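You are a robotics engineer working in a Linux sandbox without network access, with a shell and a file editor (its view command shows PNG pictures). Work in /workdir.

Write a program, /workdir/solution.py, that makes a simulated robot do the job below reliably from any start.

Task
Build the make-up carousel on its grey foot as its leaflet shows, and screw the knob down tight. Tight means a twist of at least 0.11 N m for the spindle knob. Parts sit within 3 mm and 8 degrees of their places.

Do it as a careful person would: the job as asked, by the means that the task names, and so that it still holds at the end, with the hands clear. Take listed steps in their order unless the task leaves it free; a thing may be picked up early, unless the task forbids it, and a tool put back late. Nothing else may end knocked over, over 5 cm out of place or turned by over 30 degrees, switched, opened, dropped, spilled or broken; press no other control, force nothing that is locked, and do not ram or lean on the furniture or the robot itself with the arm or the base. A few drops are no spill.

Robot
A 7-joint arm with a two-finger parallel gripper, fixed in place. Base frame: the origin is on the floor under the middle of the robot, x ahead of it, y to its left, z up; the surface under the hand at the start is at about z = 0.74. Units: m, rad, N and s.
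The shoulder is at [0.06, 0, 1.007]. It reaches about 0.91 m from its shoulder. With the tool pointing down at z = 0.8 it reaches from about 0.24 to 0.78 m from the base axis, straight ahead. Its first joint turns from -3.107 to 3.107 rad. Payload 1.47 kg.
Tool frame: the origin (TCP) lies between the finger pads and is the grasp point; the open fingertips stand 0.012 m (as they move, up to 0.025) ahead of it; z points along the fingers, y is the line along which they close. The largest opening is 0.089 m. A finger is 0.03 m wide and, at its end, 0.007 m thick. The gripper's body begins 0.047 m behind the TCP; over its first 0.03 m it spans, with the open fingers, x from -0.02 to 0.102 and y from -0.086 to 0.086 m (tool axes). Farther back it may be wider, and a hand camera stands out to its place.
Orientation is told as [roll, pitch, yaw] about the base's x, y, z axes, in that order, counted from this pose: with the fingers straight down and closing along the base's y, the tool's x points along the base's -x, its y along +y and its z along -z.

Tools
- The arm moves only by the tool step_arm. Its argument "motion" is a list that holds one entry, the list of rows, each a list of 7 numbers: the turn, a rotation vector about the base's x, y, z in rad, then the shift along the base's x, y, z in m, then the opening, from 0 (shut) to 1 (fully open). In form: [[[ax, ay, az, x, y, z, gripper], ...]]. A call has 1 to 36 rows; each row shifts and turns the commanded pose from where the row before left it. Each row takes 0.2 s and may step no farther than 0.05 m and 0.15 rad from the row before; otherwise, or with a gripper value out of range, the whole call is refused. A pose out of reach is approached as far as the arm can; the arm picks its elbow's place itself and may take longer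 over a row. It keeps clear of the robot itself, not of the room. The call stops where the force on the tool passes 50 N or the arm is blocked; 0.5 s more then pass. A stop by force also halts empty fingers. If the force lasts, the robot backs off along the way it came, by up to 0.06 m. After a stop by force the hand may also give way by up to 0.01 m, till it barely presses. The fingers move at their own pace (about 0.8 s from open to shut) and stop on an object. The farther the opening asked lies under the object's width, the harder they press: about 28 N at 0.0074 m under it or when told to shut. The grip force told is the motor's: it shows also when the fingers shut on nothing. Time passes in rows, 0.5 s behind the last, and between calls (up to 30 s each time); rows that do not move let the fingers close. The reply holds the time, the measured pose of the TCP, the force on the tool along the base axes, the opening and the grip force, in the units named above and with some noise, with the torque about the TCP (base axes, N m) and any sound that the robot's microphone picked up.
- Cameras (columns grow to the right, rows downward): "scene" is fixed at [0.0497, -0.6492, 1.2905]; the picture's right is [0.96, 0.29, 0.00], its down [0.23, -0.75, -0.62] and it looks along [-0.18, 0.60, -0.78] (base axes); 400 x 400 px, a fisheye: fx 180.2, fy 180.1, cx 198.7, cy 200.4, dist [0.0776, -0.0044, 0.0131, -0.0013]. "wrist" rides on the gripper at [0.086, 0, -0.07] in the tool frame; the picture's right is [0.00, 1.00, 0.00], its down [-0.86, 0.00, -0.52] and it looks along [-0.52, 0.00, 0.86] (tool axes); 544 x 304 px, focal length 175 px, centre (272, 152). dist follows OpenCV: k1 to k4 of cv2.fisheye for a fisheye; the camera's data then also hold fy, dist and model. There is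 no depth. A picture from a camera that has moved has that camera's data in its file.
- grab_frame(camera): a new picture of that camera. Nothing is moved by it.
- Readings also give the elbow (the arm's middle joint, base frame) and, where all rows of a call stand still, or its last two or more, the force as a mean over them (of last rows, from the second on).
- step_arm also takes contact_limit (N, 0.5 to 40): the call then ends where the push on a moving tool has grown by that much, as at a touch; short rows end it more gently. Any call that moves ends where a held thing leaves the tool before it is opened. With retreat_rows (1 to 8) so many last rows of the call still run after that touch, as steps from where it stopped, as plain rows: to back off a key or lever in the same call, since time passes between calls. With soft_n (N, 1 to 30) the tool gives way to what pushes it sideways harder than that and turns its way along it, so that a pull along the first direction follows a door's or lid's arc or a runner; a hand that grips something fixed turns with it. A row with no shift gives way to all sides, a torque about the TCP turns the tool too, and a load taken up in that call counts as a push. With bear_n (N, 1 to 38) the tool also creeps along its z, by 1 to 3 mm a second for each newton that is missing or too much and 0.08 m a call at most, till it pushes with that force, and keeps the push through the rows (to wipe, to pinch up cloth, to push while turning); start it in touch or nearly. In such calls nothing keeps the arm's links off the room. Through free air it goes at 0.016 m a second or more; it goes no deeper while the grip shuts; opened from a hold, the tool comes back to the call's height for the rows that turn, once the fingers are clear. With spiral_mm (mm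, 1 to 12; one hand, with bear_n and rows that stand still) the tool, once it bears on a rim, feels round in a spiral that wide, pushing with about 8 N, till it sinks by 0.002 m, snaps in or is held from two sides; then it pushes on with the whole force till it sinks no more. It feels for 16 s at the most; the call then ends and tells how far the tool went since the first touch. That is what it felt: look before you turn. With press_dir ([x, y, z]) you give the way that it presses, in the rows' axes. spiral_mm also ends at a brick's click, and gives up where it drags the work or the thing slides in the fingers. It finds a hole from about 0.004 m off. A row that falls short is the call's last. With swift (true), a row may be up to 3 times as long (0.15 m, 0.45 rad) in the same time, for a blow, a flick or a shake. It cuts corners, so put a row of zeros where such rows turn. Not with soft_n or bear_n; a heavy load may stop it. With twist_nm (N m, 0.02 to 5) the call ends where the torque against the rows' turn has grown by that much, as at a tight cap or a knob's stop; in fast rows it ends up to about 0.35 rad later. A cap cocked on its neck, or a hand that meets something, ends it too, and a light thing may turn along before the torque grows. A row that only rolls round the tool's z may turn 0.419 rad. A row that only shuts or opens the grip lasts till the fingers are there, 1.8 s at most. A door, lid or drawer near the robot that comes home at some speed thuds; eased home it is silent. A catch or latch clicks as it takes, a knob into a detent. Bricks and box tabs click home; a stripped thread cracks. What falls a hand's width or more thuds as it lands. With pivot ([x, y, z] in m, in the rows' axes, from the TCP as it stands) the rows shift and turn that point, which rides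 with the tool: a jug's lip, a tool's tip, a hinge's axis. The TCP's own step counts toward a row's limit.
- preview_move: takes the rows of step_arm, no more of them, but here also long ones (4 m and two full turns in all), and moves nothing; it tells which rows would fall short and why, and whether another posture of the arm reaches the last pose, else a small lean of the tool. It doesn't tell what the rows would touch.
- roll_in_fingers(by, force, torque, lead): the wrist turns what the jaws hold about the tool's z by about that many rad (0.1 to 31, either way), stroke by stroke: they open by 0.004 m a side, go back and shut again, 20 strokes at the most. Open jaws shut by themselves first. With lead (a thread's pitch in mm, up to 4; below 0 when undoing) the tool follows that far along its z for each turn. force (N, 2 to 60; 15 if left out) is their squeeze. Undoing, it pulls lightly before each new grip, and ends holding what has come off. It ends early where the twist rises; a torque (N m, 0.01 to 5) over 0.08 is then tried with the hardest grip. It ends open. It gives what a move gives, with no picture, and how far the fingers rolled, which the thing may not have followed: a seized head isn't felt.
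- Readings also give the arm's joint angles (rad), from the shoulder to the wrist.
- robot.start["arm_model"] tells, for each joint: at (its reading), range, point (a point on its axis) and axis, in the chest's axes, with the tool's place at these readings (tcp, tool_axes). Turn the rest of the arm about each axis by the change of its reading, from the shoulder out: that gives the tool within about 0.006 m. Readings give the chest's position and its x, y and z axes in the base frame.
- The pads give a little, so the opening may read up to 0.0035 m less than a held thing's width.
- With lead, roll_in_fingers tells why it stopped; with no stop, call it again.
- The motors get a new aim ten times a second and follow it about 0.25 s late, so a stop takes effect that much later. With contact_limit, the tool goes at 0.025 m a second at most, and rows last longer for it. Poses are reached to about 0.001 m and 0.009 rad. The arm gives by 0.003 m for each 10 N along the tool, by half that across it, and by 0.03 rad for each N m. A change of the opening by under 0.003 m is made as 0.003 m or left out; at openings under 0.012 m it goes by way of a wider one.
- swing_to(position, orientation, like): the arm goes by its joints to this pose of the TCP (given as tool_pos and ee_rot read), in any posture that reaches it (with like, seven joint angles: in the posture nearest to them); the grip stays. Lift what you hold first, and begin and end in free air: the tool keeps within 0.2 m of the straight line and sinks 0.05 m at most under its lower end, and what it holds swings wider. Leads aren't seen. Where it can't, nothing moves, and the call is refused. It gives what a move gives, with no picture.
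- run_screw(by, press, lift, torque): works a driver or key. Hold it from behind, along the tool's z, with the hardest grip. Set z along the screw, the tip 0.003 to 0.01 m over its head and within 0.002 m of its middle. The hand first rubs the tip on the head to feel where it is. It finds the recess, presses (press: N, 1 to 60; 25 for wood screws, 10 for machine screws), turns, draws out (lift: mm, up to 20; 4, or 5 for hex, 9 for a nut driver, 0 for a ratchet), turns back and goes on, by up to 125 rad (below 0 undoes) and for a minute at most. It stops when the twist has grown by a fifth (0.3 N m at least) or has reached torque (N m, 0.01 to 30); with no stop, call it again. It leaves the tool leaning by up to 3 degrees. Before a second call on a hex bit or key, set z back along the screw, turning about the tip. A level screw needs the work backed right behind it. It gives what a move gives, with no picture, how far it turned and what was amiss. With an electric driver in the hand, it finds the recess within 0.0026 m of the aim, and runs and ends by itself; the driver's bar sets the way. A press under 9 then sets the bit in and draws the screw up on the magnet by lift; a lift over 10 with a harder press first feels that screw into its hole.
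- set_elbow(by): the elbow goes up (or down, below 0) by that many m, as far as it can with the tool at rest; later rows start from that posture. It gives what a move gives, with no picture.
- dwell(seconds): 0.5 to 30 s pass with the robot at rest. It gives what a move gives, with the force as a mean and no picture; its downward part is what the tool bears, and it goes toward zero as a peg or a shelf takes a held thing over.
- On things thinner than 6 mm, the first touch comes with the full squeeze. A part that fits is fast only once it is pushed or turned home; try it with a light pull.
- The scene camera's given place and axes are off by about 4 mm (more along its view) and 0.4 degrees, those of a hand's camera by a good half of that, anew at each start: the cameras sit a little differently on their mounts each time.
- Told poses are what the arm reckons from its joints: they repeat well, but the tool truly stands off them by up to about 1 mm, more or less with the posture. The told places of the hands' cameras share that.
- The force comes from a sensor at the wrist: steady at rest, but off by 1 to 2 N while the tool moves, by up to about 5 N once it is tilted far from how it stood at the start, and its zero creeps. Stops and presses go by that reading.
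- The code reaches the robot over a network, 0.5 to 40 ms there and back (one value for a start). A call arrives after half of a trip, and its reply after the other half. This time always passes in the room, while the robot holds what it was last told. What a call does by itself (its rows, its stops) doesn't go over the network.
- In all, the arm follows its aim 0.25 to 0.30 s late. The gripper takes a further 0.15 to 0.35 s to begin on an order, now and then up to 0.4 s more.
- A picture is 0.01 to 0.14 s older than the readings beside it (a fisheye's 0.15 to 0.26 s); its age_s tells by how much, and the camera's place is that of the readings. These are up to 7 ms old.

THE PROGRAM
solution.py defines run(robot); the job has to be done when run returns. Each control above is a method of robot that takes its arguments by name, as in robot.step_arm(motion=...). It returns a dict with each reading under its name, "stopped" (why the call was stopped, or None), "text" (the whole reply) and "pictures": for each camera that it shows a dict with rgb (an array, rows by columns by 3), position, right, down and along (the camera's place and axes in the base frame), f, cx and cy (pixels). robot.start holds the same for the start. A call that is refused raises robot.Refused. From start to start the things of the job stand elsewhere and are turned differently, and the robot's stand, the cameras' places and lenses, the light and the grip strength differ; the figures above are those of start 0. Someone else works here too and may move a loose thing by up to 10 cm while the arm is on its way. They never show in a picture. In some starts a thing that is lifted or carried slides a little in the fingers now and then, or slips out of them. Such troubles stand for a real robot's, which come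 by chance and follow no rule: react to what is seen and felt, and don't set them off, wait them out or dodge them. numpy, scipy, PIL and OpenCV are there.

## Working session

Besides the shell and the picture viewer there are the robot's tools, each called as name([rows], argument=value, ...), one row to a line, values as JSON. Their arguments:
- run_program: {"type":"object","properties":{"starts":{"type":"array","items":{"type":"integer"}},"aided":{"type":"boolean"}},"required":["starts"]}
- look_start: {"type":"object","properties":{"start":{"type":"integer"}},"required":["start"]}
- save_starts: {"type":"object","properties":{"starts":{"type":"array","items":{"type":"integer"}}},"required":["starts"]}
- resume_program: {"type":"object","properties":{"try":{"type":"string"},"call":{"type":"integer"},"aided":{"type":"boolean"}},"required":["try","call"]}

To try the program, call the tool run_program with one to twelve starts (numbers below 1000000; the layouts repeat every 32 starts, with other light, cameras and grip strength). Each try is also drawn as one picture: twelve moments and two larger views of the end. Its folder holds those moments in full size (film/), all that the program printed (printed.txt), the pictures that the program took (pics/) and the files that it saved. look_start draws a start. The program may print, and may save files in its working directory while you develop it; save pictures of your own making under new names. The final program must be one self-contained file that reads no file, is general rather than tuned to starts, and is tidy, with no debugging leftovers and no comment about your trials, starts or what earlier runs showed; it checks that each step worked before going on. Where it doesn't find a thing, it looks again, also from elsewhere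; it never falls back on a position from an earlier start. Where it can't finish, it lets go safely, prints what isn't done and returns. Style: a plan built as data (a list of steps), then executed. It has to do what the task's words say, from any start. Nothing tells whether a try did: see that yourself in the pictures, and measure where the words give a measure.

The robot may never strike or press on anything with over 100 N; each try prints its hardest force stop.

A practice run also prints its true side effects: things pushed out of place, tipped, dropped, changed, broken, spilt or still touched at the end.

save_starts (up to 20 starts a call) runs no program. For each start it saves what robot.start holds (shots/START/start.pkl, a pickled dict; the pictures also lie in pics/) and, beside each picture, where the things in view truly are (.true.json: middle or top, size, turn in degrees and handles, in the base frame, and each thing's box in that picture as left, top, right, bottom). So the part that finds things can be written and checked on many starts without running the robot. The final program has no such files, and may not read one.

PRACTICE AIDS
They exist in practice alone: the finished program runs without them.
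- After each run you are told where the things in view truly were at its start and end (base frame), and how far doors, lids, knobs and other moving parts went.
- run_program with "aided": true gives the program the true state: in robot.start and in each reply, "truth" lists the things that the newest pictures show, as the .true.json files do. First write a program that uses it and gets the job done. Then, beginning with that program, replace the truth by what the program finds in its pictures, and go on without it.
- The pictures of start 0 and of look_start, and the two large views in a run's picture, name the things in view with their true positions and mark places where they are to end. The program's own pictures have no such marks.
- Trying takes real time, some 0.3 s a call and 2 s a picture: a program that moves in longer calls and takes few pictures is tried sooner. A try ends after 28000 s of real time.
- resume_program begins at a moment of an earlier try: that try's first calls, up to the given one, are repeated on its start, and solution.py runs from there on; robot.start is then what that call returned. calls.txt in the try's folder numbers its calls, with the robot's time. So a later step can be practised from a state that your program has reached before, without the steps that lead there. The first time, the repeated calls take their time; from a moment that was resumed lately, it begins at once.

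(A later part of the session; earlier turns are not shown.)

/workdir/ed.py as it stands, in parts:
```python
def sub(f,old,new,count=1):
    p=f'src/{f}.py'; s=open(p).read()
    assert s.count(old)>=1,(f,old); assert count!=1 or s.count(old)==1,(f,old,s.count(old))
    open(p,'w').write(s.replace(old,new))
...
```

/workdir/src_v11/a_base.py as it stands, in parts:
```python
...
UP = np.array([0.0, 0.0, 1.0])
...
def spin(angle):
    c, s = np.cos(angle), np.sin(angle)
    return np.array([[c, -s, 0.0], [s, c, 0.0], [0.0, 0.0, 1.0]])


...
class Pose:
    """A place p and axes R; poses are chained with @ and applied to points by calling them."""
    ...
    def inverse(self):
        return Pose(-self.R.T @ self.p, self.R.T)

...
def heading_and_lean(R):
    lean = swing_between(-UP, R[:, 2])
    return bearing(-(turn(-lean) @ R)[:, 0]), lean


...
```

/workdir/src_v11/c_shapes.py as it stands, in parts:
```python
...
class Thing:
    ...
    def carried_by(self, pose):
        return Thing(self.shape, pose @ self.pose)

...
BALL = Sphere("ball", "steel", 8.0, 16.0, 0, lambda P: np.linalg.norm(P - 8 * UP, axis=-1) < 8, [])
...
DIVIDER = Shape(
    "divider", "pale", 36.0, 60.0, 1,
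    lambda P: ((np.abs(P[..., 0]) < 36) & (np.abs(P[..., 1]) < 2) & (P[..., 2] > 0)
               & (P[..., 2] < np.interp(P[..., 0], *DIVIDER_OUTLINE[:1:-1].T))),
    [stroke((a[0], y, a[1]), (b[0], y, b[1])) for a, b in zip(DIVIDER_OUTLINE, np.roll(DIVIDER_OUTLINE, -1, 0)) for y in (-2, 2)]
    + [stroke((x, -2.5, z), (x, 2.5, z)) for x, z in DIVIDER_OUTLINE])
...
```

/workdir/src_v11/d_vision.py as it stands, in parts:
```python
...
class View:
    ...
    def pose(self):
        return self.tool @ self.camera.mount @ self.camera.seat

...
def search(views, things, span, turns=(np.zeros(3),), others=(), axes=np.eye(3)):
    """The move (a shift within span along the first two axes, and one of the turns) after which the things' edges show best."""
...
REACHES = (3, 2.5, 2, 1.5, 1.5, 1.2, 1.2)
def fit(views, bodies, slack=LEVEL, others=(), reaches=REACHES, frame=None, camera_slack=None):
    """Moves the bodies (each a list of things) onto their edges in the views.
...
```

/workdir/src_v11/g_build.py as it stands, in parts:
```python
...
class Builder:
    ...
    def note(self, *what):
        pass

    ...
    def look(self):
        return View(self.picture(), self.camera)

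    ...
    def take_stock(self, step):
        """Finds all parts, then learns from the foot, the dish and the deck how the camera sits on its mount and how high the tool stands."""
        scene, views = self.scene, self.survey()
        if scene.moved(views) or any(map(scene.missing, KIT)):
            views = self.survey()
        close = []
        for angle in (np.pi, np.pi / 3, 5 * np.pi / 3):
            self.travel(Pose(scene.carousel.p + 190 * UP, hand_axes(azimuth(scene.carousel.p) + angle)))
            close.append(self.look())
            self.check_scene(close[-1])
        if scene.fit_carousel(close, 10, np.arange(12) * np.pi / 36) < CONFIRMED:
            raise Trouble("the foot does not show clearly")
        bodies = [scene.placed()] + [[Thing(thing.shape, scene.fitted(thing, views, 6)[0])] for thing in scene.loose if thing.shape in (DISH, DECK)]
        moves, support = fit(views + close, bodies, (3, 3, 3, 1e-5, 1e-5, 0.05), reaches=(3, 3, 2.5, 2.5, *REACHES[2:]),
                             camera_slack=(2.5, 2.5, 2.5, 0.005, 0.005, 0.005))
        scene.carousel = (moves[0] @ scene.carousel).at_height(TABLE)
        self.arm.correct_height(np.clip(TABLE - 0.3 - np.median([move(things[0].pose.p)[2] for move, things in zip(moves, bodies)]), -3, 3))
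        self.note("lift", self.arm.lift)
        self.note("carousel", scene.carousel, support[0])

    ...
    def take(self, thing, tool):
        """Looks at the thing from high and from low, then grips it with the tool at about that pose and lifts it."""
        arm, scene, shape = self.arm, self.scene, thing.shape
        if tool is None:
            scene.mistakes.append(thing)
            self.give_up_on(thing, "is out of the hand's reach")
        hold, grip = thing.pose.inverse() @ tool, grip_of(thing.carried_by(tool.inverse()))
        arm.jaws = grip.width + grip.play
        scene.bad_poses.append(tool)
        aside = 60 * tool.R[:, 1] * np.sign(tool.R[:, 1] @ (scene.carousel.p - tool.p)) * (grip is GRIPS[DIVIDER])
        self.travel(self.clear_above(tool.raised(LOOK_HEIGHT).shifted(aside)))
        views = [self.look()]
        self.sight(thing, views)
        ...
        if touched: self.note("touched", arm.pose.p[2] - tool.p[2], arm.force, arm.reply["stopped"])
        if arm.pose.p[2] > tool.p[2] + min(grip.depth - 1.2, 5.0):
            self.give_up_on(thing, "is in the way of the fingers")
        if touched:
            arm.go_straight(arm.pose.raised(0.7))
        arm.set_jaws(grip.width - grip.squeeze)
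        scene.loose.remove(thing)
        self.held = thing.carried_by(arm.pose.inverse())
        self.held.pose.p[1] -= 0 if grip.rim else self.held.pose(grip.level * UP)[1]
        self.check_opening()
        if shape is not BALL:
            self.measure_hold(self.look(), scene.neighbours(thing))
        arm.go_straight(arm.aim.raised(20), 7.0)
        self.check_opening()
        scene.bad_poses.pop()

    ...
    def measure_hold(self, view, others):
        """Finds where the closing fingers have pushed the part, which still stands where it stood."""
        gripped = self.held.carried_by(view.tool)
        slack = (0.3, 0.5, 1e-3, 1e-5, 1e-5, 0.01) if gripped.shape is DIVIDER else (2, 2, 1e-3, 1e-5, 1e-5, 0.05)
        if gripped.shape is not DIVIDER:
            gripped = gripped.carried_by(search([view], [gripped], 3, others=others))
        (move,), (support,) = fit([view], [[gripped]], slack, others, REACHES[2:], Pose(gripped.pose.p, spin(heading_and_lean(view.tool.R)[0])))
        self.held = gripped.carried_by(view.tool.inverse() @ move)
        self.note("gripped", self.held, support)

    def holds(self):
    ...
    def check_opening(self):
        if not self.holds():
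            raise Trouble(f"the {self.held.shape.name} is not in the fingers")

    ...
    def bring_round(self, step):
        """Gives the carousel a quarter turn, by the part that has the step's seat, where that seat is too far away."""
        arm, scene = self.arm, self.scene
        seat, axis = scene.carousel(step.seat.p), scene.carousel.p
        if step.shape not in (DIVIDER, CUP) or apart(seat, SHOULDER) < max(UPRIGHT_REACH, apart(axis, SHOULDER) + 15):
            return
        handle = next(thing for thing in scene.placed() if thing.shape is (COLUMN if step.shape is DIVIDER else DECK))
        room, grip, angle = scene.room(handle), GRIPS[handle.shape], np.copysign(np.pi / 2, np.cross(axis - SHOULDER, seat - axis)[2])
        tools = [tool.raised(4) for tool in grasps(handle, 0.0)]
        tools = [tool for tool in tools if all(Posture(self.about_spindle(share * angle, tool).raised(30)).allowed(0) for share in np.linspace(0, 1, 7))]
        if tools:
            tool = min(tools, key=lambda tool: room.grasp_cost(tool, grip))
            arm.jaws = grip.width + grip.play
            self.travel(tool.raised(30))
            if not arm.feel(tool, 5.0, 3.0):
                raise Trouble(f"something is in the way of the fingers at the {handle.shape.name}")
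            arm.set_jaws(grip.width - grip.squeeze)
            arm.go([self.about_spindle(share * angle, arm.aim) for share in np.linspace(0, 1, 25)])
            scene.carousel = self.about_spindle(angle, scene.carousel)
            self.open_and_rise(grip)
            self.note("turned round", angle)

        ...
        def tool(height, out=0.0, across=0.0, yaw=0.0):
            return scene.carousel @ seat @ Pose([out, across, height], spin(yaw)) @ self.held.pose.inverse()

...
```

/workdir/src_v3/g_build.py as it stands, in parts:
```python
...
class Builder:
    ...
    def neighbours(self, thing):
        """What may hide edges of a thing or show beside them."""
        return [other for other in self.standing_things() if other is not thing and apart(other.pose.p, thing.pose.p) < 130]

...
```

```bash
cd /workdir && python - <<'E'
from ed import *
sub('g_build','''        self.held.pose.p[1] -= 0 if grip.rim else self.held.pose(grip.level * UP)[1]
        self.check_opening()
        if shape is not BALL:
            self.measure_hold(self.look(), scene.neighbours(thing))
''','''        self.check_opening()
        if grip.rim:
            self.measure_hold(self.look(), scene.neighbours(thing))
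        else:  # the closing fingers centre it
            self.held.pose.p[1] -= self.held.pose(grip.level * UP)[1]
''')
sub('g_build','''        slack = (0.3, 0.5, 1e-3, 1e-5, 1e-5, 0.01) if gripped.shape is DIVIDER else (2, 2, 1e-3, 1e-5, 1e-5, 0.05)
        if gripped.shape is not DIVIDER:
            gripped = gripped.carried_by(search([view], [gripped], 3, others=others))
        (move,), (support,) = fit([view], [[gripped]], slack, others, REACHES[2:], Pose(gripped.pose.p, spin(heading_and_lean(view.tool.R)[0])))
        self.held = gripped.carried_by(view.tool.inverse() @ move)
        self.note("gripped", self.held, support)
''','''        gripped = gripped.carried_by(search([view], [gripped], 3, others=others))
        (move,), _ = fit([view], [[gripped]], (2, 2, 1e-3, 1e-5, 1e-5, 0.05), others, REACHES[2:])
        self.held = gripped.carried_by(view.tool.inverse() @ move)
        self.note("gripped", self.held)
''')
sub('g_build','''        arm, scene, shape = self.arm, self.scene, thing.shape
        if tool is None:
            scene.mistakes''','''        arm, scene = self.arm, self.scene
        if tool is None:
            scene.mistakes''')
sub('g_build','''        moves, support = fit(views + close, bodies, (3, 3, 3, 1e-5, 1e-5, 0.05), reaches=(3, 3, 2.5, 2.5, *REACHES[2:]),
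                             camera_slack''','''        moves, _ = fit(views + close, bodies, (3, 3, 3, 1e-5, 1e-5, 0.05), reaches=(3, 3, 2.5, 2.5, *REACHES[2:]),
                       camera_slack''')
sub('g_build','''self.note("carousel", scene.carousel, support[0])''','''self.note("carousel", scene.carousel)''')
E
grep -n "frame" src/*.py | grep -v grab_frame; sed -n '/def take(/,/def clear_above/p' src/g_build.py | grep -n "shape"; cat src/a_base.py src/b_arm.py
```

```text
src/d_vision.py:278:def fit(views, bodies, slack=LEVEL, others=(), reaches=REACHES, frame=None, camera_slack=None):
src/d_vision.py:281:    slack is the expected error of each pose: a shift and a turn in the axes of frame, about its origin.
src/d_vision.py:287:    frames = [frame or Pose(things[0].pose.p) for things in bodies]
src/d_vision.py:300:                rows[:, 6 * k:6 * k + 6] = np.c_[slope @ frames[k].R, np.cross(points - frames[k].p, slope) @ frames[k].R]
src/d_vision.py:308:        moves = [about @ nudge @ about.inverse() @ move for about, nudge, move in zip(frames, nudges, moves)]
src/z_debug.py:47:    f = sys._getframe(1); tag = []
from contextlib import suppress
from dataclasses import dataclass
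from functools import lru_cache, partial
from itertools import islice, product
from typing import Callable, NamedTuple

import cv2
import numpy as np
from scipy import ndimage
from scipy.spatial.transform import Rotation

# Lengths are in millimetres and angles in radians, except in the calls to the robot.
TABLE = 740.0
SHOULDER = np.array([60.0, 0.0, 1007.0])
UP = np.array([0.0, 0.0, 1.0])
FINGERS_DOWN = np.diag([-1.0, 1.0, -1.0])
FULL_OPENING = 89.0


class Trouble(Exception):
    """A step did not go as planned."""


def wrap(angle, period=2 * np.pi):
    return (angle + period / 2) % period - period / 2


def unit(vector):
    return vector / np.linalg.norm(vector, axis=-1, keepdims=True)


def turn(vector):
    return Rotation.from_rotvec(vector).as_matrix()


def turn_vector(matrix):
    return Rotation.from_matrix(matrix).as_rotvec()


def spin(angle):
    c, s = np.cos(angle), np.sin(angle)
    return np.array([[c, -s, 0.0], [s, c, 0.0], [0.0, 0.0, 1.0]])


def toward(angle):
    return np.array([np.cos(angle), np.sin(angle), 0.0])


def bearing(vector):
    return float(np.arctan2(vector[1], vector[0]))


def apart(a, b):
    """Distance between two points, seen from above."""
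    return float(np.hypot(a[0] - b[0], a[1] - b[1]))


def azimuth(point):
    return bearing(np.asarray(point)[:2] - SHOULDER[:2])


def swing_between(a, b):
    """The rotation vector that takes the direction a onto b by the shortest way."""
    axis = np.cross(a, b)
    size = np.linalg.norm(axis)
    return axis * (np.arctan2(size, a @ b) / size if size > 1e-9 else 0.0)


class Pose:
    """A place p and axes R; poses are chained with @ and applied to points by calling them."""

    def __init__(self, p=(0, 0, 0), R=None):
        self.p = np.array(p, float)
        self.R = np.eye(3) if R is None else np.array(R, float)

    def __matmul__(self, other):
        return Pose(self.p + self.R @ other.p, self.R @ other.R)

    def __call__(self, points):
        return np.asarray(points, float) @ self.R.T + self.p

    def inverse(self):
        return Pose(-self.R.T @ self.p, self.R.T)

    def shifted(self, by):
        return Pose(self.p + by, self.R)

    def raised(self, by):
        return self.shifted(by * UP)

    def between(self, other, share):
        return Pose(self.p + share * (other.p - self.p), turn(share * turn_vector(other.R @ self.R.T)) @ self.R)

    def at_height(self, z):
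        return Pose([self.p[0], self.p[1], z], self.R)

    @property
    def yaw(self):
        return bearing(self.R[:, 0])

    @property
    def tilt(self):
        return float(np.arccos(np.clip(self.R[2, 2], -1, 1)))


def standing(place, yaw=0.0, z=TABLE):
    return Pose([place[0], place[1], z], spin(yaw))


def hand_axes(heading, pitch=0.0, roll=0.0):
    """Tool axes with the camera looking along heading; pitch swings the fingertips that way."""
    return spin(heading) @ turn([0, -pitch, 0]) @ turn([roll, 0, 0]) @ FINGERS_DOWN


def heading_and_lean(R):
    lean = swing_between(-UP, R[:, 2])
    return bearing(-(turn(-lean) @ R)[:, 0]), lean


def tool_pose(reply):
    return Pose(1000 * np.array(reply["tool_pos"]), Rotation.from_euler("xyz", reply["ee_rot"]).as_matrix() @ FINGERS_DOWN)


# ---------------------------------------------------------------- the arm

ROW_SHIFT, ROW_TURN, MOST_ROWS = 45.0, 0.14, 36
UPPER_ARM, FOREARM, FOREARM_KINK, WRIST_OFFSET, HAND_LENGTH = 297.7, 351.2, 0.222, 76.0, 247.0
ARM_REACH, ARM_FOLDED, MOST_FOREARM_ROLL, MOST_HAND_ROLL = 640.0, 100.0, 1.9, 2.95


class Posture:
    """How the arm stands at a tool pose while its elbow is up."""

    def __init__(self, pose):
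        along = pose.R[:, 2]
        back = pose.p - HAND_LENGTH * along
        forearm = toward(azimuth(back))
        for _ in range(3):
            self.wrist = back - WRIST_OFFSET * unit(forearm - (forearm @ along) * along)
            distance, side = np.linalg.norm(self.wrist - SHOULDER), azimuth(self.wrist)
            bend = np.arccos(min(1.0, (FOREARM ** 2 + distance ** 2 - UPPER_ARM ** 2) / (2 * FOREARM * distance)))
            dip = bend + FOREARM_KINK - np.arcsin((self.wrist - SHOULDER)[2] / distance)
            forearm = np.cos(dip) * toward(side) - np.sin(dip) * UP
        across = toward(side + np.pi / 2)
        self.forearm_roll = np.arctan2(along @ across, along @ (-np.sin(dip) * toward(side) - np.cos(dip) * UP))
        self.hand_roll = -bearing(forearm @ pose.R)
        self.spare = min(ARM_REACH - distance, (self.wrist - SHOULDER) @ toward(azimuth(pose.p)) - ARM_FOLDED)

    def allowed(self, spare):
        return self.spare > spare and abs(self.forearm_roll) < MOST_FOREARM_ROLL and abs(self.hand_roll) < MOST_HAND_ROLL


def line(start, goal, stride=ROW_SHIFT):
    """Poses on the straight way from start to goal, one for each row."""
    angle = np.linalg.norm(turn_vector(goal.R @ start.R.T))
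    count = int(max(1, np.ceil(np.linalg.norm(goal.p - start.p) / stride), np.ceil(angle / ROW_TURN)))
    return [start.between(goal, (k + 1) / count) for k in range(count)]


def twist(pose, hand_roll=None):
    """The camera's heading against the arm's, from about 0 to 2 pi; the last joint's range ends at both."""
    by_joint = np.pi - (Posture(pose).hand_roll if hand_roll is None else hand_roll)
    return by_joint + wrap(heading_and_lean(pose.R)[0] - azimuth(pose.p) - by_joint)


def polar(radius, side, z, R):
    return Pose(SHOULDER * [1, 1, 0] + radius * toward(side) + z * UP, R)


def arc(start, goal, first_twist):
    """Poses on a way round the shoulder on which the last joint stays within its range."""
    first, last = [np.r_[apart(pose.p, SHOULDER), azimuth(pose.p), pose.p[2], angle, spin(-azimuth(pose.p)) @ heading_and_lean(pose.R)[1]]
                   for pose, angle in ((start, first_twist), (goal, twist(goal)))]
    poses = [start]
    count = int(1 + max(abs(last - first) / [40, 40 / max(first[0], last[0]), 40, 0.12, 0.12, 0.12, 0.12]))
    for k in range(count):
        radius, side, z, angle, *lean = first + (k + 1) / count * (last - first)
        poses += line(poses[-1], polar(radius, side, z, turn(spin(side) @ lean) @ hand_axes(side + angle)))
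    return poses[1:]


def is_passable(way):
    """Whether the arm can follow the poses without a joint coming to its end."""
    postures = [Posture(pose) for pose in way]
    return (all(posture.spare > -6 and abs(posture.forearm_roll) < MOST_FOREARM_ROLL + 0.2 for posture in postures[1:-1])
            and postures[-1].spare > -14 and np.abs(np.diff([posture.hand_roll for posture in postures[2:]])).max(initial=0) < np.pi)


class Arm:
    """Moves the tool and keeps track of its commanded pose (aim) and its measured pose."""

    def __init__(self, robot):
        self.robot, self.lift = robot, 0.0  # lift: how much higher the tool stands than it is told
        self.read(robot.start)
        self.aim, self.jaws = self.pose, FULL_OPENING

    def read(self, reply):
        self.reply = {**reply, "tool_pos": np.add(reply["tool_pos"], self.lift * UP / 1000)}
        self.pose = tool_pose(self.reply)
        self.force = np.array(reply.get("mean force", reply["wrist_force"]))
        self.opening = 1000 * reply["opening"]

    @property
    def twist(self):
        return twist(self.aim, self.reply["joint angles"][6])

    def rows(self, poses):
        return [[[*map(float, turn_vector(b.R @ a.R.T)), *map(float, (b.p - a.p) / 1000), self.jaws / FULL_OPENING]
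                 for a, b in zip([self.aim, *poses], poses)]]

    def follow(self, poses, **options):
        """Goes through the poses, one a row; tells whether the last one was reached."""
        for first in range(0, len(poses), MOST_ROWS):
            part = poses[first:first + MOST_ROWS]
            self.read(self.robot.step_arm(motion=self.rows(part), **options))
            if "on the row's line" in self.reply["text"]:
                way = part[-1].p - self.aim.p
                self.aim = self.aim.between(part[-1], np.clip((self.pose.p - self.aim.p) @ way / max(way @ way, 1e-9), 0, 1))
                return False
            if self.reply["stopped"] or "out of reach" in self.reply["text"]:
                self.aim = self.pose
                return False
            self.aim = part[-1]
        return True

    def swing(self, goal):
        """Goes by the joints to the goal, with the elbow up; tells whether the robot agreed to."""
        posture = Posture(goal)
        like = [azimuth(posture.wrist), 0.0, 0.0, 1.9, posture.forearm_roll, 1.2, posture.hand_roll]
        place, angles = goal.raised(-self.lift).p / 1000, Rotation.from_matrix(goal.R @ FINGERS_DOWN).as_euler("xyz")
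        try:
            self.read(self.robot.swing_to(position=place.tolist(), orientation=angles.tolist(), like=list(map(float, like))))
        except self.robot.Refused:
            return False
        self.aim = self.pose
        return not self.reply["stopped"]

    def straighten(self):
        """Brings the elbow back up where it has drifted aside; for free air only."""
        if abs(self.reply["joint angles"][2]) > 0.45:
            self.swing(self.aim)

    def go(self, poses, slack=0.0):
        """A move through free air, which may fall short by slack; what the arm then reads corrects the aim a little."""
        if not self.follow(poses + poses[-1:] * 2) and (self.reply["stopped"] or np.linalg.norm(self.pose.p - poses[-1].p) > slack):
            raise Trouble(self.reply["stopped"] or "a pose was out of reach")
        self.aim = self.aim.between(self.pose, 0.4)

    def go_straight(self, goal, stride=ROW_SHIFT):
        self.go(line(self.aim, goal, stride))

    def feel(self, goal, limit, stride=2.0):
        """A slow, straight move that ends at a touch; tells whether the goal was reached."""
        return self.follow(line(self.aim, goal, stride), contact_limit=limit)

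    def rest(self):
        self.follow([self.aim] * 3)

    def correct_height(self, by):
        self.lift, self.aim = self.lift + by, self.aim.raised(by)
        self.rest()

    def set_jaws(self, opening):
        self.jaws = float(opening)
        self.rest()
```

```bash
cd /workdir && grep -n "[ =(]fit(" src/*.py | cut -c1-220
```

```text
src/d_vision.py:278:def fit(views, bodies, slack=LEVEL, others=(), reaches=REACHES, frame=None, camera_slack=None):
src/e2_locate.py:84:        (move,), (support,) = fit(views, [[thing]], slack, others, reaches, Pose(thing.middle))
src/f2_scene.py:127:        (move,), (support,) = fit(views, [self.placed()], (2, 2, 1e-3, 1e-5, 1e-5, 0.05), others, REACHES[2:])
src/f2_scene.py:171:        (move,), (support,) = fit(views, [[thing]], others=others, reaches=REACHES[2:])
src/g_build.py:72:            fit(views, [], reaches=(7, 6, 5, 4, 3, 2, 1.5), camera_slack=(3, 3, 3, 1e-6, 1e-6, 1e-6))
src/g_build.py:91:        moves, _ = fit(views + close, bodies, (3, 3, 3, 1e-5, 1e-5, 0.05), reaches=(3, 3, 2.5, 2.5, *REACHES[2:]),
src/g_build.py:288:        (move,), _ = fit([view], [[gripped]], (2, 2, 1e-3, 1e-5, 1e-5, 0.05), others, REACHES[2:])
```

```bash
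cd /workdir && cat src/c_shapes.py src/d_vision.py
```

```text
# ---------------------------------------------------------------- the shapes of the parts and of the hand

def ring(radius, z, middle=(0, 0)):
    count = int(np.clip(2.2 * radius, 16, 120))
    angles = np.arange(count) * 2 * np.pi / count
    c, s, zero = np.cos(angles), np.sin(angles), np.zeros(count)
    return np.c_[middle[0] + radius * c, middle[1] + radius * s, zero + z, -s, c, zero]


def stroke(a, b):
    a, b = np.array(a, float), np.array(b, float)
    length = np.linalg.norm(b - a)
    steps = np.linspace(1.5, length - 1.5, int(max(3, length / 2.5)))[:, None]
    return np.c_[a + steps * unit(b - a), np.tile(unit(b - a), (len(steps), 1))]


def repeated(count, edges, first=0.0):
    spins = [spin(first + k * 2 * np.pi / count) for k in range(count)]
    return [np.c_[edge[:, :3] @ R.T, edge[:, 3:] @ R.T] for R in spins for edge in edges]


def tube(points, inner, outer, low, high):
    radius = np.hypot(points[..., 0], points[..., 1])
    return (radius >= inner) & (radius < outer) & (points[..., 2] > low) & (points[..., 2] < high)


def folded(points, count, first=0.0):
    """Points turned into the sector about +x of a shape with count equal sectors."""
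    angle = wrap(np.arctan2(points[..., 1], points[..., 0]) - first, 2 * np.pi / count)
    radius = np.hypot(points[..., 0], points[..., 1])
    return np.stack([radius * np.cos(angle), radius * np.sin(angle), points[..., 2]], -1)


DIRECTIONS = np.array([np.cos(rise) * toward(side) + np.sin(rise) * UP for rise in (-1.5, -0.6, -0.05, 0.05, 0.6, 1.5) for side in 0.1 + np.arange(20) * np.pi / 10])


class Shape:
    """A part's solid, its sharp edges (point and tangent) and its round walls (radius, low, high)."""

    def __init__(self, name, material, radius, height, order, solid, edges, walls=()):
        self.name, self.material, self.radius, self.height = name, material, radius, height
        self.order, self.solid, self.walls = order, solid, walls
        self.edges = np.vstack(edges) if edges else np.zeros((0, 6))
        span = np.arange(-radius + 0.5, radius, 2.0)
        lattice = np.stack(np.meshgrid(span, span, np.arange(0.5, height, 2.0)), -1)
        filled = solid(lattice)
        self.cloud = lattice[filled & ~ndimage.binary_erosion(filled)]
        points = np.vstack([self.cloud, self.edges[:, :3]])
        self.corners = points[np.unique((points @ DIRECTIONS.T).argmax(0))]

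    def outline(self, eye):
        """All edges that may show from the point eye, in the shape's axes."""
        edges = [self.edges]
        for radius, low, high in self.walls:
            spread = np.arccos(min(1.0, radius / max(np.hypot(eye[0], eye[1]), 1e-6)))
            for side in (bearing(eye) - spread, bearing(eye) + spread):
                edges.append(stroke(radius * toward(side) + low * UP, radius * toward(side) + high * UP))
        return np.vstack(edges)


class Sphere(Shape):
    def outline(self, eye):
        middle = self.radius * UP
        R = turn(swing_between(UP, unit(eye - middle)))
        circle = ring(self.radius, 0.0)
        return np.c_[circle[:, :3] @ R.T + middle, circle[:, 3:] @ R.T]


@dataclass(eq=False)
class Thing:
    shape: Shape
    pose: Pose

    def carried_by(self, pose):
        return Thing(self.shape, pose @ self.pose)

    @property
    def middle(self):
        return self.pose(self.shape.height / 2 * UP)

    @property
    def points(self):
        return self.pose(self.shape.cloud)

    @property
    def heights(self):
        """The heights of its lowest and its highest point."""
        heights = self.pose(self.shape.corners)[:, 2]
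        return heights.min(), heights.max()


def inside(shape, points):
    near = (np.abs(points[..., :2]).max(-1) < shape.radius) & (points[..., 2] > 0) & (points[..., 2] < shape.height)
    near[near] = shape.solid(points[near])
    return near


PLATE, SEAT_TOP, SEAT_CIRCLE, SPINDLE_STEP, SPINDLE_TOP = 9.0, 20.0, 48.0, 134.0, 144.0
DISH_FLOOR, COLUMN_SHOULDER, GROOVE_ROOT, DECK_FLOOR, HOLE_CIRCLE, CUP_STEP = 3.8, 85.2, 9.0, 4.9, 44.0, 20.0
DIVIDER_OUTLINE = np.array([(-35.8, 0), (35.7, 0), (35.7, 32.8), (21.3, 52.1), (4, 59.6), (-35.8, 59.7)], float)

FOOT = Shape(
    "foot", "pale", 70.0, SPINDLE_TOP, 6,
    lambda P: (tube(P, 0, 70, 0, PLATE) | tube(P, 0, 5, 0, SPINDLE_STEP) | tube(P, 0, 4, 0, SPINDLE_TOP)
               | tube(folded(P, 6) - [SEAT_CIRCLE, 0, 0], 9.4, 11.2, 0, SEAT_TOP)),
    [ring(70.1, PLATE), ring(69.8, 1.8)] + repeated(6, [ring(r, z, (SEAT_CIRCLE, 0)) for r, z in ((9.4, 20.6), (11.2, 19.6))]),
    [(5, PLATE, SPINDLE_STEP), (4, SPINDLE_STEP, SPINDLE_TOP)])
BALL = Sphere("ball", "steel", 8.0, 16.0, 0, lambda P: np.linalg.norm(P - 8 * UP, axis=-1) < 8, [])
DISH = Shape(
    "dish", "green", 85.0, 24.0, 0,
    lambda P: tube(P, 5.3, 85, 0, DISH_FLOOR) | tube(P, 82, 85, 0, 24),
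    [ring(85, 23.6), ring(82, 23.6), ring(82.1, DISH_FLOOR), ring(84.6, 1.3), ring(5.2, DISH_FLOOR), ring(5.5, 0.3)])
COLUMN = Shape(
    "column", "pale", 20.0, 91.0, 4,
    lambda P: ((tube(P, 5.3, 20, 0, COLUMN_SHOULDER) & ((np.abs(P[..., :2]).min(-1) > 2.2) | tube(P, 0, GROOVE_ROOT, 0, 91)))
               | (tube(P, 5.3, 20, 0, 91) & (np.abs(P[..., :2]).max(-1) < 8.5))),
    [edge[np.abs(edge[:, :2]).min(1) > 3.5] for edge in (ring(20, COLUMN_SHOULDER), ring(20, 0))] + [ring(5.3, 91)]
    + repeated(4, [stroke((8.5, -8.5, 91), (8.5, 8.5, 91))]
               + [stroke((GROOVE_ROOT, y, COLUMN_SHOULDER), (20, y, COLUMN_SHOULDER)) for y in (-2.2, 2.2)]
               + [stroke((19.9, y, 0), (19.9, y, COLUMN_SHOULDER)) for y in (-2.2, 2.2)]),
    [(20, 0, COLUMN_SHOULDER)])
DIVIDER = Shape(
    "divider", "pale", 36.0, 60.0, 1,
    lambda P: ((np.abs(P[..., 0]) < 36) & (np.abs(P[..., 1]) < 2) & (P[..., 2] > 0)
               & (P[..., 2] < np.interp(P[..., 0], *DIVIDER_OUTLINE[:1:-1].T))),
    [stroke((a[0], y, a[1]), (b[0], y, b[1])) for a, b in zip(DIVIDER_OUTLINE, np.roll(DIVIDER_OUTLINE, -1, 0)) for y in (-2, 2)]
    + [stroke((x, -2.5, z), (x, 2.5, z)) for x, z in DIVIDER_OUTLINE])
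DECK = Shape(
    "deck", "green", 70.0, 16.0, 4,
    lambda P: (tube(P, 66.3, 69.5, 0, 16)
               | (tube(P, 0, 69.5, 0, DECK_FLOOR) & (np.abs(P[..., :2]).max(-1) > 8.8)
                  & ~tube(folded(P, 4, np.pi / 4) - [HOLE_CIRCLE, 0, 0], 0, 17, 0, 16))),
    [ring(69.5, 15.7), ring(66.3, 15.9), ring(66.4, DECK_FLOOR), ring(69.3, 0.3)]
    + repeated(4, [ring(16.85, z, (HOLE_CIRCLE, 0)) for z in (0.3, DECK_FLOOR)], np.pi / 4)
    + repeated(4, [stroke((8.8, -8.8, z), (8.8, 8.8, z)) for z in (0, DECK_FLOOR)]))
COLLAR = Shape(
    "collar", "black", 13.7, 10.0, 0, lambda P: tube(P, 5.9, 13.7, 0, 9.6),
    [ring(13.7, 9.6), ring(13.6, 0.2), ring(6, 9.8)], [(13.7, 0, 9.6)])
KNOB = Shape(
    "knob", "brass", 15.0, 27.0, 0,
    lambda P: tube(P, 0, 8, 0, 10) | tube(P, 0, np.minimum(14.8, 39 - P[..., 2]), 10, 27),
    [ring(12, 26.9), ring(14.8, 23.7), ring(14.6, 10.7), ring(8.4, 0)], [(14.8, 10, 24), (8, 0, 10)])
CUP = Shape(
    "cup", "pink", 19.2, 45.0, 0,
    lambda P: tube(P, 13 * (P[..., 2] > 3), 14.5 + 0.09 * P[..., 2], 0, CUP_STEP + 2) | tube(P, 16.5, 19.1, CUP_STEP, 44.7),
    [ring(19.2, 44.5), ring(16.6, 44.8), ring(19.1, CUP_STEP), ring(14.5, 0.5)], [(19.1, CUP_STEP, 45)])
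FINGERS = Shape(  # wide open, counted from 20 mm behind the TCP
    "fingers", "black", 60.0, 32.0, 0,
    lambda P: (np.abs(P[..., 0] - 0.6) < 14.4) & (np.abs(np.abs(P[..., 1]) - 48.2) < 3.8) & (P[..., 2] < 30.9),
    [stroke(np.multiply(a, (1, side, 1)), np.multiply(b, (1, side, 1))) for side in (-1, 1) for a, b in (
        ((15, 45.5, 31), (15, 52, 31)), ((11, 44.4, 30.7), (-12, 44.4, 30.7)), ((-13.8, 44.4, 30), (-13.8, 44.4, 10)), ((15, 52, 30), (15, 52, 14)))])


def fingertip(opening):
    """How far the fingertips stand ahead of the TCP; they swing on links 55 mm long."""
    return np.sqrt(55.0 ** 2 - (opening / 2 - 9) ** 2) - 30.0


def hand_blocks(opening):
    """The hand as blocks in the tool's axes, each between two rectangles (x0, x1, y0, y1, z)."""
    pad, tip = opening / 2, fingertip(opening)
    knuckle = 58 + 0.32 * opening
    finger = [(-15, 15, pad, pad + 7, tip), (-15, 15, pad, pad + 9, tip - 28), (-16, 16, pad + 1, pad + 16, tip - 42),
              (-18, 18, pad + 2, pad + 33, tip - 56), (-18, 18, pad, knuckle, tip - 65), (-20, 20, 10, knuckle, -80)]
    mirrored = [(x0, x1, -y1, -y0, z) for x0, x1, y0, y1, z in finger]
    body = [(-20, 20, -30, 30, -46), (-28, 28, -56, 56, -76), (-28, 28, -56, 56, -102), (-42, 42, -52, 52, -112), (-48, 48, -48, 48, -290)]
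    plug = [(-58, -20, -22, 22, -78), (-58, -20, -22, 22, -130)]
    camera = [(84, 102, -22, 22, -62), (68, 110, -22, 22, -76), (68, 110, -22, 22, -104), (30, 110, -22, 22, -112), (30, 110, -22, 22, -130)]
    return [pair for chain in (finger, mirrored, body, plug, camera) for pair in zip(chain, chain[1:])]


def block_points(block, spacing):
    """Points on the faces of a block; its corners alone where the spacing is wide."""
    a, b = np.array(block, float)
    sizes = np.array([max(a[1] - a[0], b[1] - b[0]), max(a[3] - a[2], b[3] - b[2]), abs(a[4] - b[4])])
    steps = np.stack(np.meshgrid(*[np.linspace(0, 1, int(np.ceil(size / spacing)) + 1) for size in sizes]), -1).reshape(-1, 3)
    u, v, w = steps[((steps == 0) | (steps == 1)).any(1)].T
    x0, x1, y0, y1, z = (a + w[:, None] * (b - a)).T
    return np.c_[x0 + u * (x1 - x0), y0 + v * (y1 - y0), z]


# ---------------------------------------------------------------- pictures, and fitting shapes to their edges

def camera_pose(picture):
    axes = np.c_[picture["right"], picture["down"], picture["along"]]
    return Pose(1000 * np.array(picture["position"]), Rotation.from_matrix(axes).as_matrix())


def tones(rgb):
    """Red and blue against green, and brightness, as logarithms: shade changes the last alone."""
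    red, green, blue = np.moveaxis(np.log(np.asarray(rgb, np.float32) + 8), -1, 0)
    return np.stack([red - green, blue - green, green], -1)


def step(value, low, high):
    return np.clip((value - low) / (high - low), 0, 1)


def disc(radius):
    return cv2.getStructuringElement(cv2.MORPH_ELLIPSE, (2 * radius + 1,) * 2)


class Colour:
    """The tones of a picture's pixels against those of the table, and tests for the materials on it."""

    def __init__(self, rgb, wood):
        smooth = cv2.GaussianBlur(rgb.astype(np.float32), (0, 0), 0.8)
        self.red, self.blue, self.light = np.moveaxis(tones(smooth) - wood, -1, 0)
        warm = self.red + 0.45 * np.maximum(self.blue, -0.05)
        self.warm = np.where(smooth[..., 0] > 243, np.maximum(warm, 0), warm)
        self.glare = step(smooth[..., 1], 225, 245) * step(self.light, 0.2, 0.3)
        self.lit = step(self.light, -1.9, -1.5)
        self.neutral = step(-np.abs(self.warm + 0.07), -0.17, -0.12)

    def wood(self):
        return step(-np.abs(self.warm), -0.11, -0.07) * step(-self.blue, -0.17, -0.11) * step(self.blue, -0.33, -0.25) * step(self.light, -1.2, -0.9)

    def brown(self):
        return step(self.warm, 0.0, 0.05) * step(-self.blue, -0.28, -0.2) * step(self.blue, -0.1, -0.02) * step(-self.light, 0.2, 0.4) * self.lit

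    def green(self):
        return step(-self.red, 0.33, 0.45) * step(-self.blue, -0.36, -0.28) * self.lit

    def pink(self):
        return step(self.warm, 0.1, 0.2) * step(self.blue, 0.18, 0.28)

    def grey(self):
        return step(self.blue, 0.14, 0.24) * step(-self.blue, -0.52, -0.44) * self.neutral * self.lit

    def white(self):
        return step(self.blue, 0.1, 0.2) * self.neutral * step(self.light, -0.15, 0.12)

    def black(self):
        return step(self.blue + 0.12 * step(-self.light, 0.6, 1.1), 0.04, 0.14) * step(-self.warm, -0.15, -0.08) * step(-self.light, 0.25, 0.55)

    def brass(self):
        return np.maximum(step(-self.blue, 0.14, 0.3) * self.lit, self.glare)

    def steel(self):
        return 5 * np.clip(0.6 * self.blue - self.red, -0.1, 0.22)

    def greenish(self):
        return step(-self.red - 0.75 * np.maximum(self.blue, 0), 0.08, 0.28)

    def pinkish(self):
        return step(self.warm, 0.12, 0.22) * step(self.blue, 0.0, 0.1)

    def pale(self):
        return step(self.blue, 0.03, 0.13) * step(-self.blue, -0.52, -0.44) * step(self.red + 0.75 * self.blue, -0.4, -0.2) * (1 - self.pinkish())

    def dark(self):
        return np.maximum(self.pale() * step(-self.light, 0.25, 0.55), step(-self.light, 1.1, 1.5))

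    def yellowish(self):
        return np.maximum(step(-self.blue, 0.12, 0.26), self.glare)

    def glint(self):
        """Small bright spots; bright lines do not count."""
        ends = [np.round(4 + np.outer((-4, 4), toward(angle)[:2])).astype(int).tolist() for angle in np.arange(8) * np.pi / 8]
        lines = [cv2.morphologyEx(self.light, cv2.MORPH_OPEN, cv2.line(np.zeros((9, 9), np.uint8), *pair, 1)) for pair in ends]
        return step(self.light - np.max(lines, 0), 0.04, 0.4) * step(self.light, -0.6, -0.4) * (1 - self.greenish()) * (1 - self.pinkish())


# Lenient tests, which a material passes on all its faces, also in shade.
MAY_BE = {"green": Colour.greenish, "pink": Colour.pinkish, "pale": Colour.pale, "black": Colour.dark, "brass": Colour.yellowish, "steel": Colour.pale}


class Camera:
    """What is learnt about the hand's camera: its true seat on the mount and the table's colour in it."""

    def __init__(self, reply):
        self.mount = tool_pose(reply).inverse() @ camera_pose(reply["pictures"]["wrist"])
        self.seat = Pose()
        self.wood_samples = []
        self.wood = np.array([0.2, -0.33, 5.1], np.float32)

    def learn_wood(self, rgb):
        seen = tones(rgb[:170:3, ::3]).reshape(-1, 3)
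        red, blue, light = seen.T
        self.wood_samples.append(seen[(red > 0) & (red < 0.36) & (blue < -0.15) & (blue > -0.55) & (light > 4.7)])
        samples = np.vstack(self.wood_samples)
        if len(samples) > 300:
            self.wood = np.median(samples, 0)


class View:
    """One picture of the hand's camera."""

    def __init__(self, reply, camera):
        picture = reply["pictures"]["wrist"]
        self.camera, self.opening, self.rgb = camera, 1000 * reply["opening"], np.asarray(picture["rgb"])
        self.focal, self.centre = picture["f"], np.array([picture["cx"], picture["cy"]]) - 0.5
        self.tool = Pose(tool_pose(reply).p, camera_pose(picture).R @ camera.mount.R.T)
        smooth = cv2.GaussianBlur(self.rgb.astype(np.float32), (0, 0), 0.6)
        self.signal = smooth @ np.float32([[0.3, 1.2, 0], [0.5, -1.2, -1.2], [0.2, 0, 1.2]]) / float(np.exp(camera.wood[2]))
        self.clear, self.images = self.past_the_hand(), {}

    @property
    def pose(self):
        return self.tool @ self.camera.mount @ self.camera.seat

    def past_the_hand(self):
        mask = np.zeros(self.rgb.shape[:2], np.uint8)
        for block in hand_blocks(self.opening)[:10]:
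            corners = self.project(self.tool(block_points(block, 1e3)))[0]
            cv2.fillConvexPoly(mask, cv2.convexHull(np.round(corners).astype(np.int32)), 1)
        mask[int(0.9 * len(mask)):] = 1
        return 1 - cv2.dilate(mask, np.ones((3, 3), np.uint8), borderType=cv2.BORDER_CONSTANT, borderValue=1)

    def project(self, points):
        local = self.pose.inverse()(points)
        depth = np.maximum(local[..., 2], 1.0)
        return local[..., :2] / depth[..., None] * self.focal + self.centre, depth

    def rays(self, pixels):
        return unit(np.c_[(pixels - self.centre) / self.focal, np.ones(len(pixels))] @ self.pose.R.T)

    def pick(self, image, pixels, mode=cv2.INTER_LINEAR):
        """The image's values at rows of pixels; zero outside of it."""
        pixels = np.clip(pixels, -9, 9999).astype(np.float32)
        values = cv2.remap(image, pixels.reshape(-1, pixels.shape[-2], 2), None, mode)
        return values.reshape(pixels.shape[:-1] + image.shape[2:])

    def shows(self, pixels):
        return self.pick(self.clear, pixels, cv2.INTER_NEAREST) > 0

    def image(self, test):
        """For each pixel, how well its colour passes the test."""
        if test not in self.images:
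            self.images[test] = test(Colour(self.rgb, self.camera.wood)).astype(np.float32)
        return self.images[test]

    def covered_by(self, thing):
        """The pixels at which the thing shows."""
        (pixels, depth), mask = self.project(thing.points), np.zeros(self.clear.shape, np.uint8)
        column, row = np.round(pixels[(pixels >= 0).all(1) & (pixels < np.subtract(mask.shape[::-1], 1)).all(1)]).astype(int).T
        mask[row, column] = 1
        return cv2.dilate(mask, disc(1 + int(1.8 * self.focal / max(depth.mean(), 60)))) > 0

    def share(self, thing, test):
        """How well the colours where the thing should show pass the test; None where it is far off or out of view."""
        pixels = self.project(thing.points)[0]
        shown = self.shows(pixels)
        if shown.mean() > (0.6 if thing.shape.radius < 50 else 0.3) and np.linalg.norm(thing.middle - self.pose.p) < 450 + thing.shape.radius:
            return float(self.pick(self.image(test), pixels)[shown].mean())


def depths(eye, rays, thing):
    """How far each ray from the eye goes till it meets the thing."""
    shape, back = thing.shape, thing.pose.inverse()
    origin, rays, size = back(eye), rays @ back.R.T, np.hypot(shape.radius, shape.height / 2)
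    offset = shape.height / 2 * UP - origin
    middle = rays @ offset
    near = offset @ offset - middle ** 2 < size ** 2
    steps = middle[near, None] + np.arange(-size, size, 1.5)
    hits = inside(shape, origin + steps[..., None] * rays[near, None]) & (steps > 0)
    result = np.full(len(rays), np.inf)
    result[near] = np.where(hits, steps, np.inf).min(1)
    return result


class Trace:
    """The edges of a thing that a view shows, and on which of their sides its material should be seen."""
    SIDE = 1.5  # pixels

    def __init__(self, view, thing, others, most=400):
        self.view, eye = view, view.pose.p
        self.material = view.image(MAY_BE[thing.shape.material])
        edges = thing.shape.outline(thing.pose.inverse()(eye))
        if thing.shape is not FINGERS:
            edges = edges[view.shows(view.project(thing.pose(edges[:, :3]))[0])][::1 + len(edges) // (2 * most)]
        self.points, self.tangents = thing.pose(edges[:, :3]), edges[:, 3:] @ thing.pose.R.T
        pixels, normals = self.in_picture(Pose())[1:]
        things = [thing] + [other for other in others if other is not thing]
        rays = view.rays(np.vstack([pixels + side * self.SIDE * normals for side in (0, -1, 1)]))
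        met = np.array([depths(eye, rays, other) for other in things]).reshape(len(things), 3, -1)
        alike = np.array([other.shape.material == thing.shape.material for other in things])
        keep = met[:, 0].min(0) > np.linalg.norm(self.points - eye, axis=1) - 1.5
        self.sides = (alike[met[:, 1:].argmin(0)] & np.isfinite(met[:, 1:].min(0)))[:, keep]
        self.points, self.tangents = self.points[keep], self.tangents[keep]

    def __len__(self):
        return len(self.points)

    def in_picture(self, move):
        """The points after a move, their pixels and the edges' normals there."""
        points = move(self.points)
        pixels = self.view.project(points)[0]
        along = unit(self.view.project(points + 0.1 * self.tangents @ move.R.T)[0] - pixels + 1e-12)
        return points, pixels, np.c_[-along[:, 1], along[:, 0]]

    def agreement(self, pixels, normals):
        """How well the material lies on the right sides of edges at these pixels (any number for each point, points last)."""
        seen = [self.view.pick(self.material, pixels + side * self.SIDE * normals) for side in (-1, 1)]
        first, second = [0.2 + 0.8 * np.where(expected, share, 1 - share) for expected, share in zip(self.sides, seen)]
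        return first * second

    def merits(self, shifts):
        """For each shift of the thing and each point, how clear an edge is there."""
        view, (points, _, normals) = self.view, self.in_picture(Pose())
        pixels = view.project(points + shifts[:, None])[0]
        change = np.linalg.norm(view.pick(view.signal, pixels + 0.6 * normals) - view.pick(view.signal, pixels - 0.6 * normals), axis=-1)
        return (0.1 + np.sqrt(np.minimum(change, 0.3))) * self.agreement(pixels, normals) * view.shows(pixels)

    def match(self, move, reach):
        """For each point: how far off the picture's edge is (pixels), how clear it is, and how the pixel moves with the point."""
        view, (points, pixels, normals) = self.view, self.in_picture(move)
        offsets = np.arange(-reach - 1, reach + 1.01, 0.25)
        across = pixels + offsets[:, None, None] * normals
        profile = view.pick(view.signal, across, cv2.INTER_CUBIC)
        contrast = np.linalg.norm(profile[4:] - profile[:-4], axis=-1)
        before, here, after, offsets = contrast[:-2], contrast[1:-1], contrast[2:], offsets[3:-3]
        agreement = self.agreement(across[3:-3], normals)
        merit = (here > before) * (here >= after) * np.sqrt(here) * agreement * np.exp(-(offsets[:, None] / reach) ** 2)
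        best = (merit.argmax(0), np.arange(len(points)))
        error = offsets[best[0]] + 0.125 * (before - after)[best] / np.minimum((before - 2 * here + after)[best], -1e-9)
        weight = here[best] ** 2 / (here[best] ** 2 + 0.07 ** 2) * agreement[best] * (merit[best] > 0)
        slope = np.c_[normals * view.focal, -(normals * (pixels - view.centre)).sum(1)] / view.project(points)[1][:, None]
        return points, np.where(weight > 0, error, 0.0), weight, slope @ view.pose.R.T


def traces(views, things, others, most=400):
    every = [Trace(view, thing, [*things, *others], most) for view in views for thing in things]
    return [trace for trace in every if len(trace)]


def search(views, things, span, turns=(np.zeros(3),), others=(), axes=np.eye(3)):
    """The move (a shift within span along the first two axes, and one of the turns) after which the things' edges show best."""
    pivot = things[0].pose.p
    spacing = max(0.6, 0.7 * min(view.project(pivot[None])[1][0] / view.focal for view in views))
    steps = np.arange(-np.ceil(span / spacing), np.ceil(span / spacing) + 1) * spacing
    shifts = np.array([(x, y, 0) for x in steps for y in steps if np.hypot(x, y) <= span + spacing / 2]) @ axes.T
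    best = (-1.0, Pose())
    for vector in turns:
        move = Pose(pivot, turn(vector)) @ Pose(-pivot)
        found = traces(views, [thing.carried_by(move) for thing in things], others, 150)
        merits = sum((trace.merits(shifts).sum(1) for trace in found), np.zeros(len(shifts))) / (5 + sum(map(len, found)))
        if merits.max() > best[0]:
            best = (merits.max(), move.shifted(shifts[merits.argmax()]))
    return best[1]


def height_merits(view, thing, others, lifts):
    """How well the thing's edges show if it is raised by each of the lifts; edges that slide along themselves don't count."""
    trace = Trace(view, thing, others)
    if not len(trace):
        return np.zeros(len(lifts))
    (_, pixels, normals), raised = trace.in_picture(Pose()), trace.in_picture(Pose(UP))[1]
    weights = step(np.abs(((raised - pixels) * normals).sum(1)), 0.08, 0.4)
    return trace.merits(lifts[:, None] * UP) @ weights / (weights.sum() + 1)


LEVEL = (5, 5, 1e-3, 1e-5, 1e-5, 0.2)
REACHES = (3, 2.5, 2, 1.5, 1.5, 1.2, 1.2)


def fit(views, bodies, slack=LEVEL, others=(), reaches=REACHES, frame=None, camera_slack=None):
    """Moves the bodies (each a list of things) onto their edges in the views.

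    slack is the expected error of each pose: a shift and a turn in the axes of frame, about its origin.
    With camera_slack the camera moves on its mount too, and the wide open fingers count as well.
    Gives each body's move and the share of its edges that the pictures confirm.
    """
    camera, moves = views[0].camera, [Pose() for _ in bodies]
    stiffness = 1 / np.r_[np.tile(slack, len(bodies)), camera_slack or (1e-6,) * 6] ** 2
    frames = [frame or Pose(things[0].pose.p) for things in bodies]
    fingers = [Trace(view, Thing(FINGERS, view.tool @ Pose(-20 * UP)), ()) for view in views if camera_slack]
    moved = np.zeros(len(stiffness))
    for number, reach in enumerate(reaches):
        if number in (0, len(reaches) // 2):
            found = [(k, move.inverse(), trace) for k, move in enumerate(moves)
                     for trace in traces(views, [thing.carried_by(move) for thing in bodies[k]], others)]
        matrix, vector, support = np.diag(stiffness), -stiffness * moved, np.zeros((len(bodies), 2))
        for k, back, trace in found + [(None, None, trace) for trace in fingers]:
            (points, error, weight, slope), eye = trace.match(Pose() if k is None else moves[k] @ back, reach), trace.view.pose
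            rows = np.zeros((len(error), len(moved)))
            rows[:, -6:] = -np.c_[slope @ eye.R, np.cross(points - eye.p, slope) @ eye.R]
            if k is not None:
                rows[:, 6 * k:6 * k + 6] = np.c_[slope @ frames[k].R, np.cross(points - frames[k].p, slope) @ frames[k].R]
                support[k] += (weight * (np.abs(error) < 0.8)).sum(), len(error)
            weight = weight / (1 + (3 * error / reach) ** 2) ** 2 / (0.2 if k is None else 0.6) ** 2
            matrix += rows.T @ (rows * weight[:, None])
            vector += rows.T @ (weight * error)
        change = np.linalg.solve(matrix, vector)
        moved += change
        nudges = [Pose(part[:3], turn(part[3:])) for part in change.reshape(-1, 6)]
        moves = [about @ nudge @ about.inverse() @ move for about, nudge, move in zip(frames, nudges, moves)]
        if camera_slack:
            camera.seat = camera.seat @ nudges[-1]
    return moves, support[:, 0] / np.maximum(support[:, 1], 12)
```

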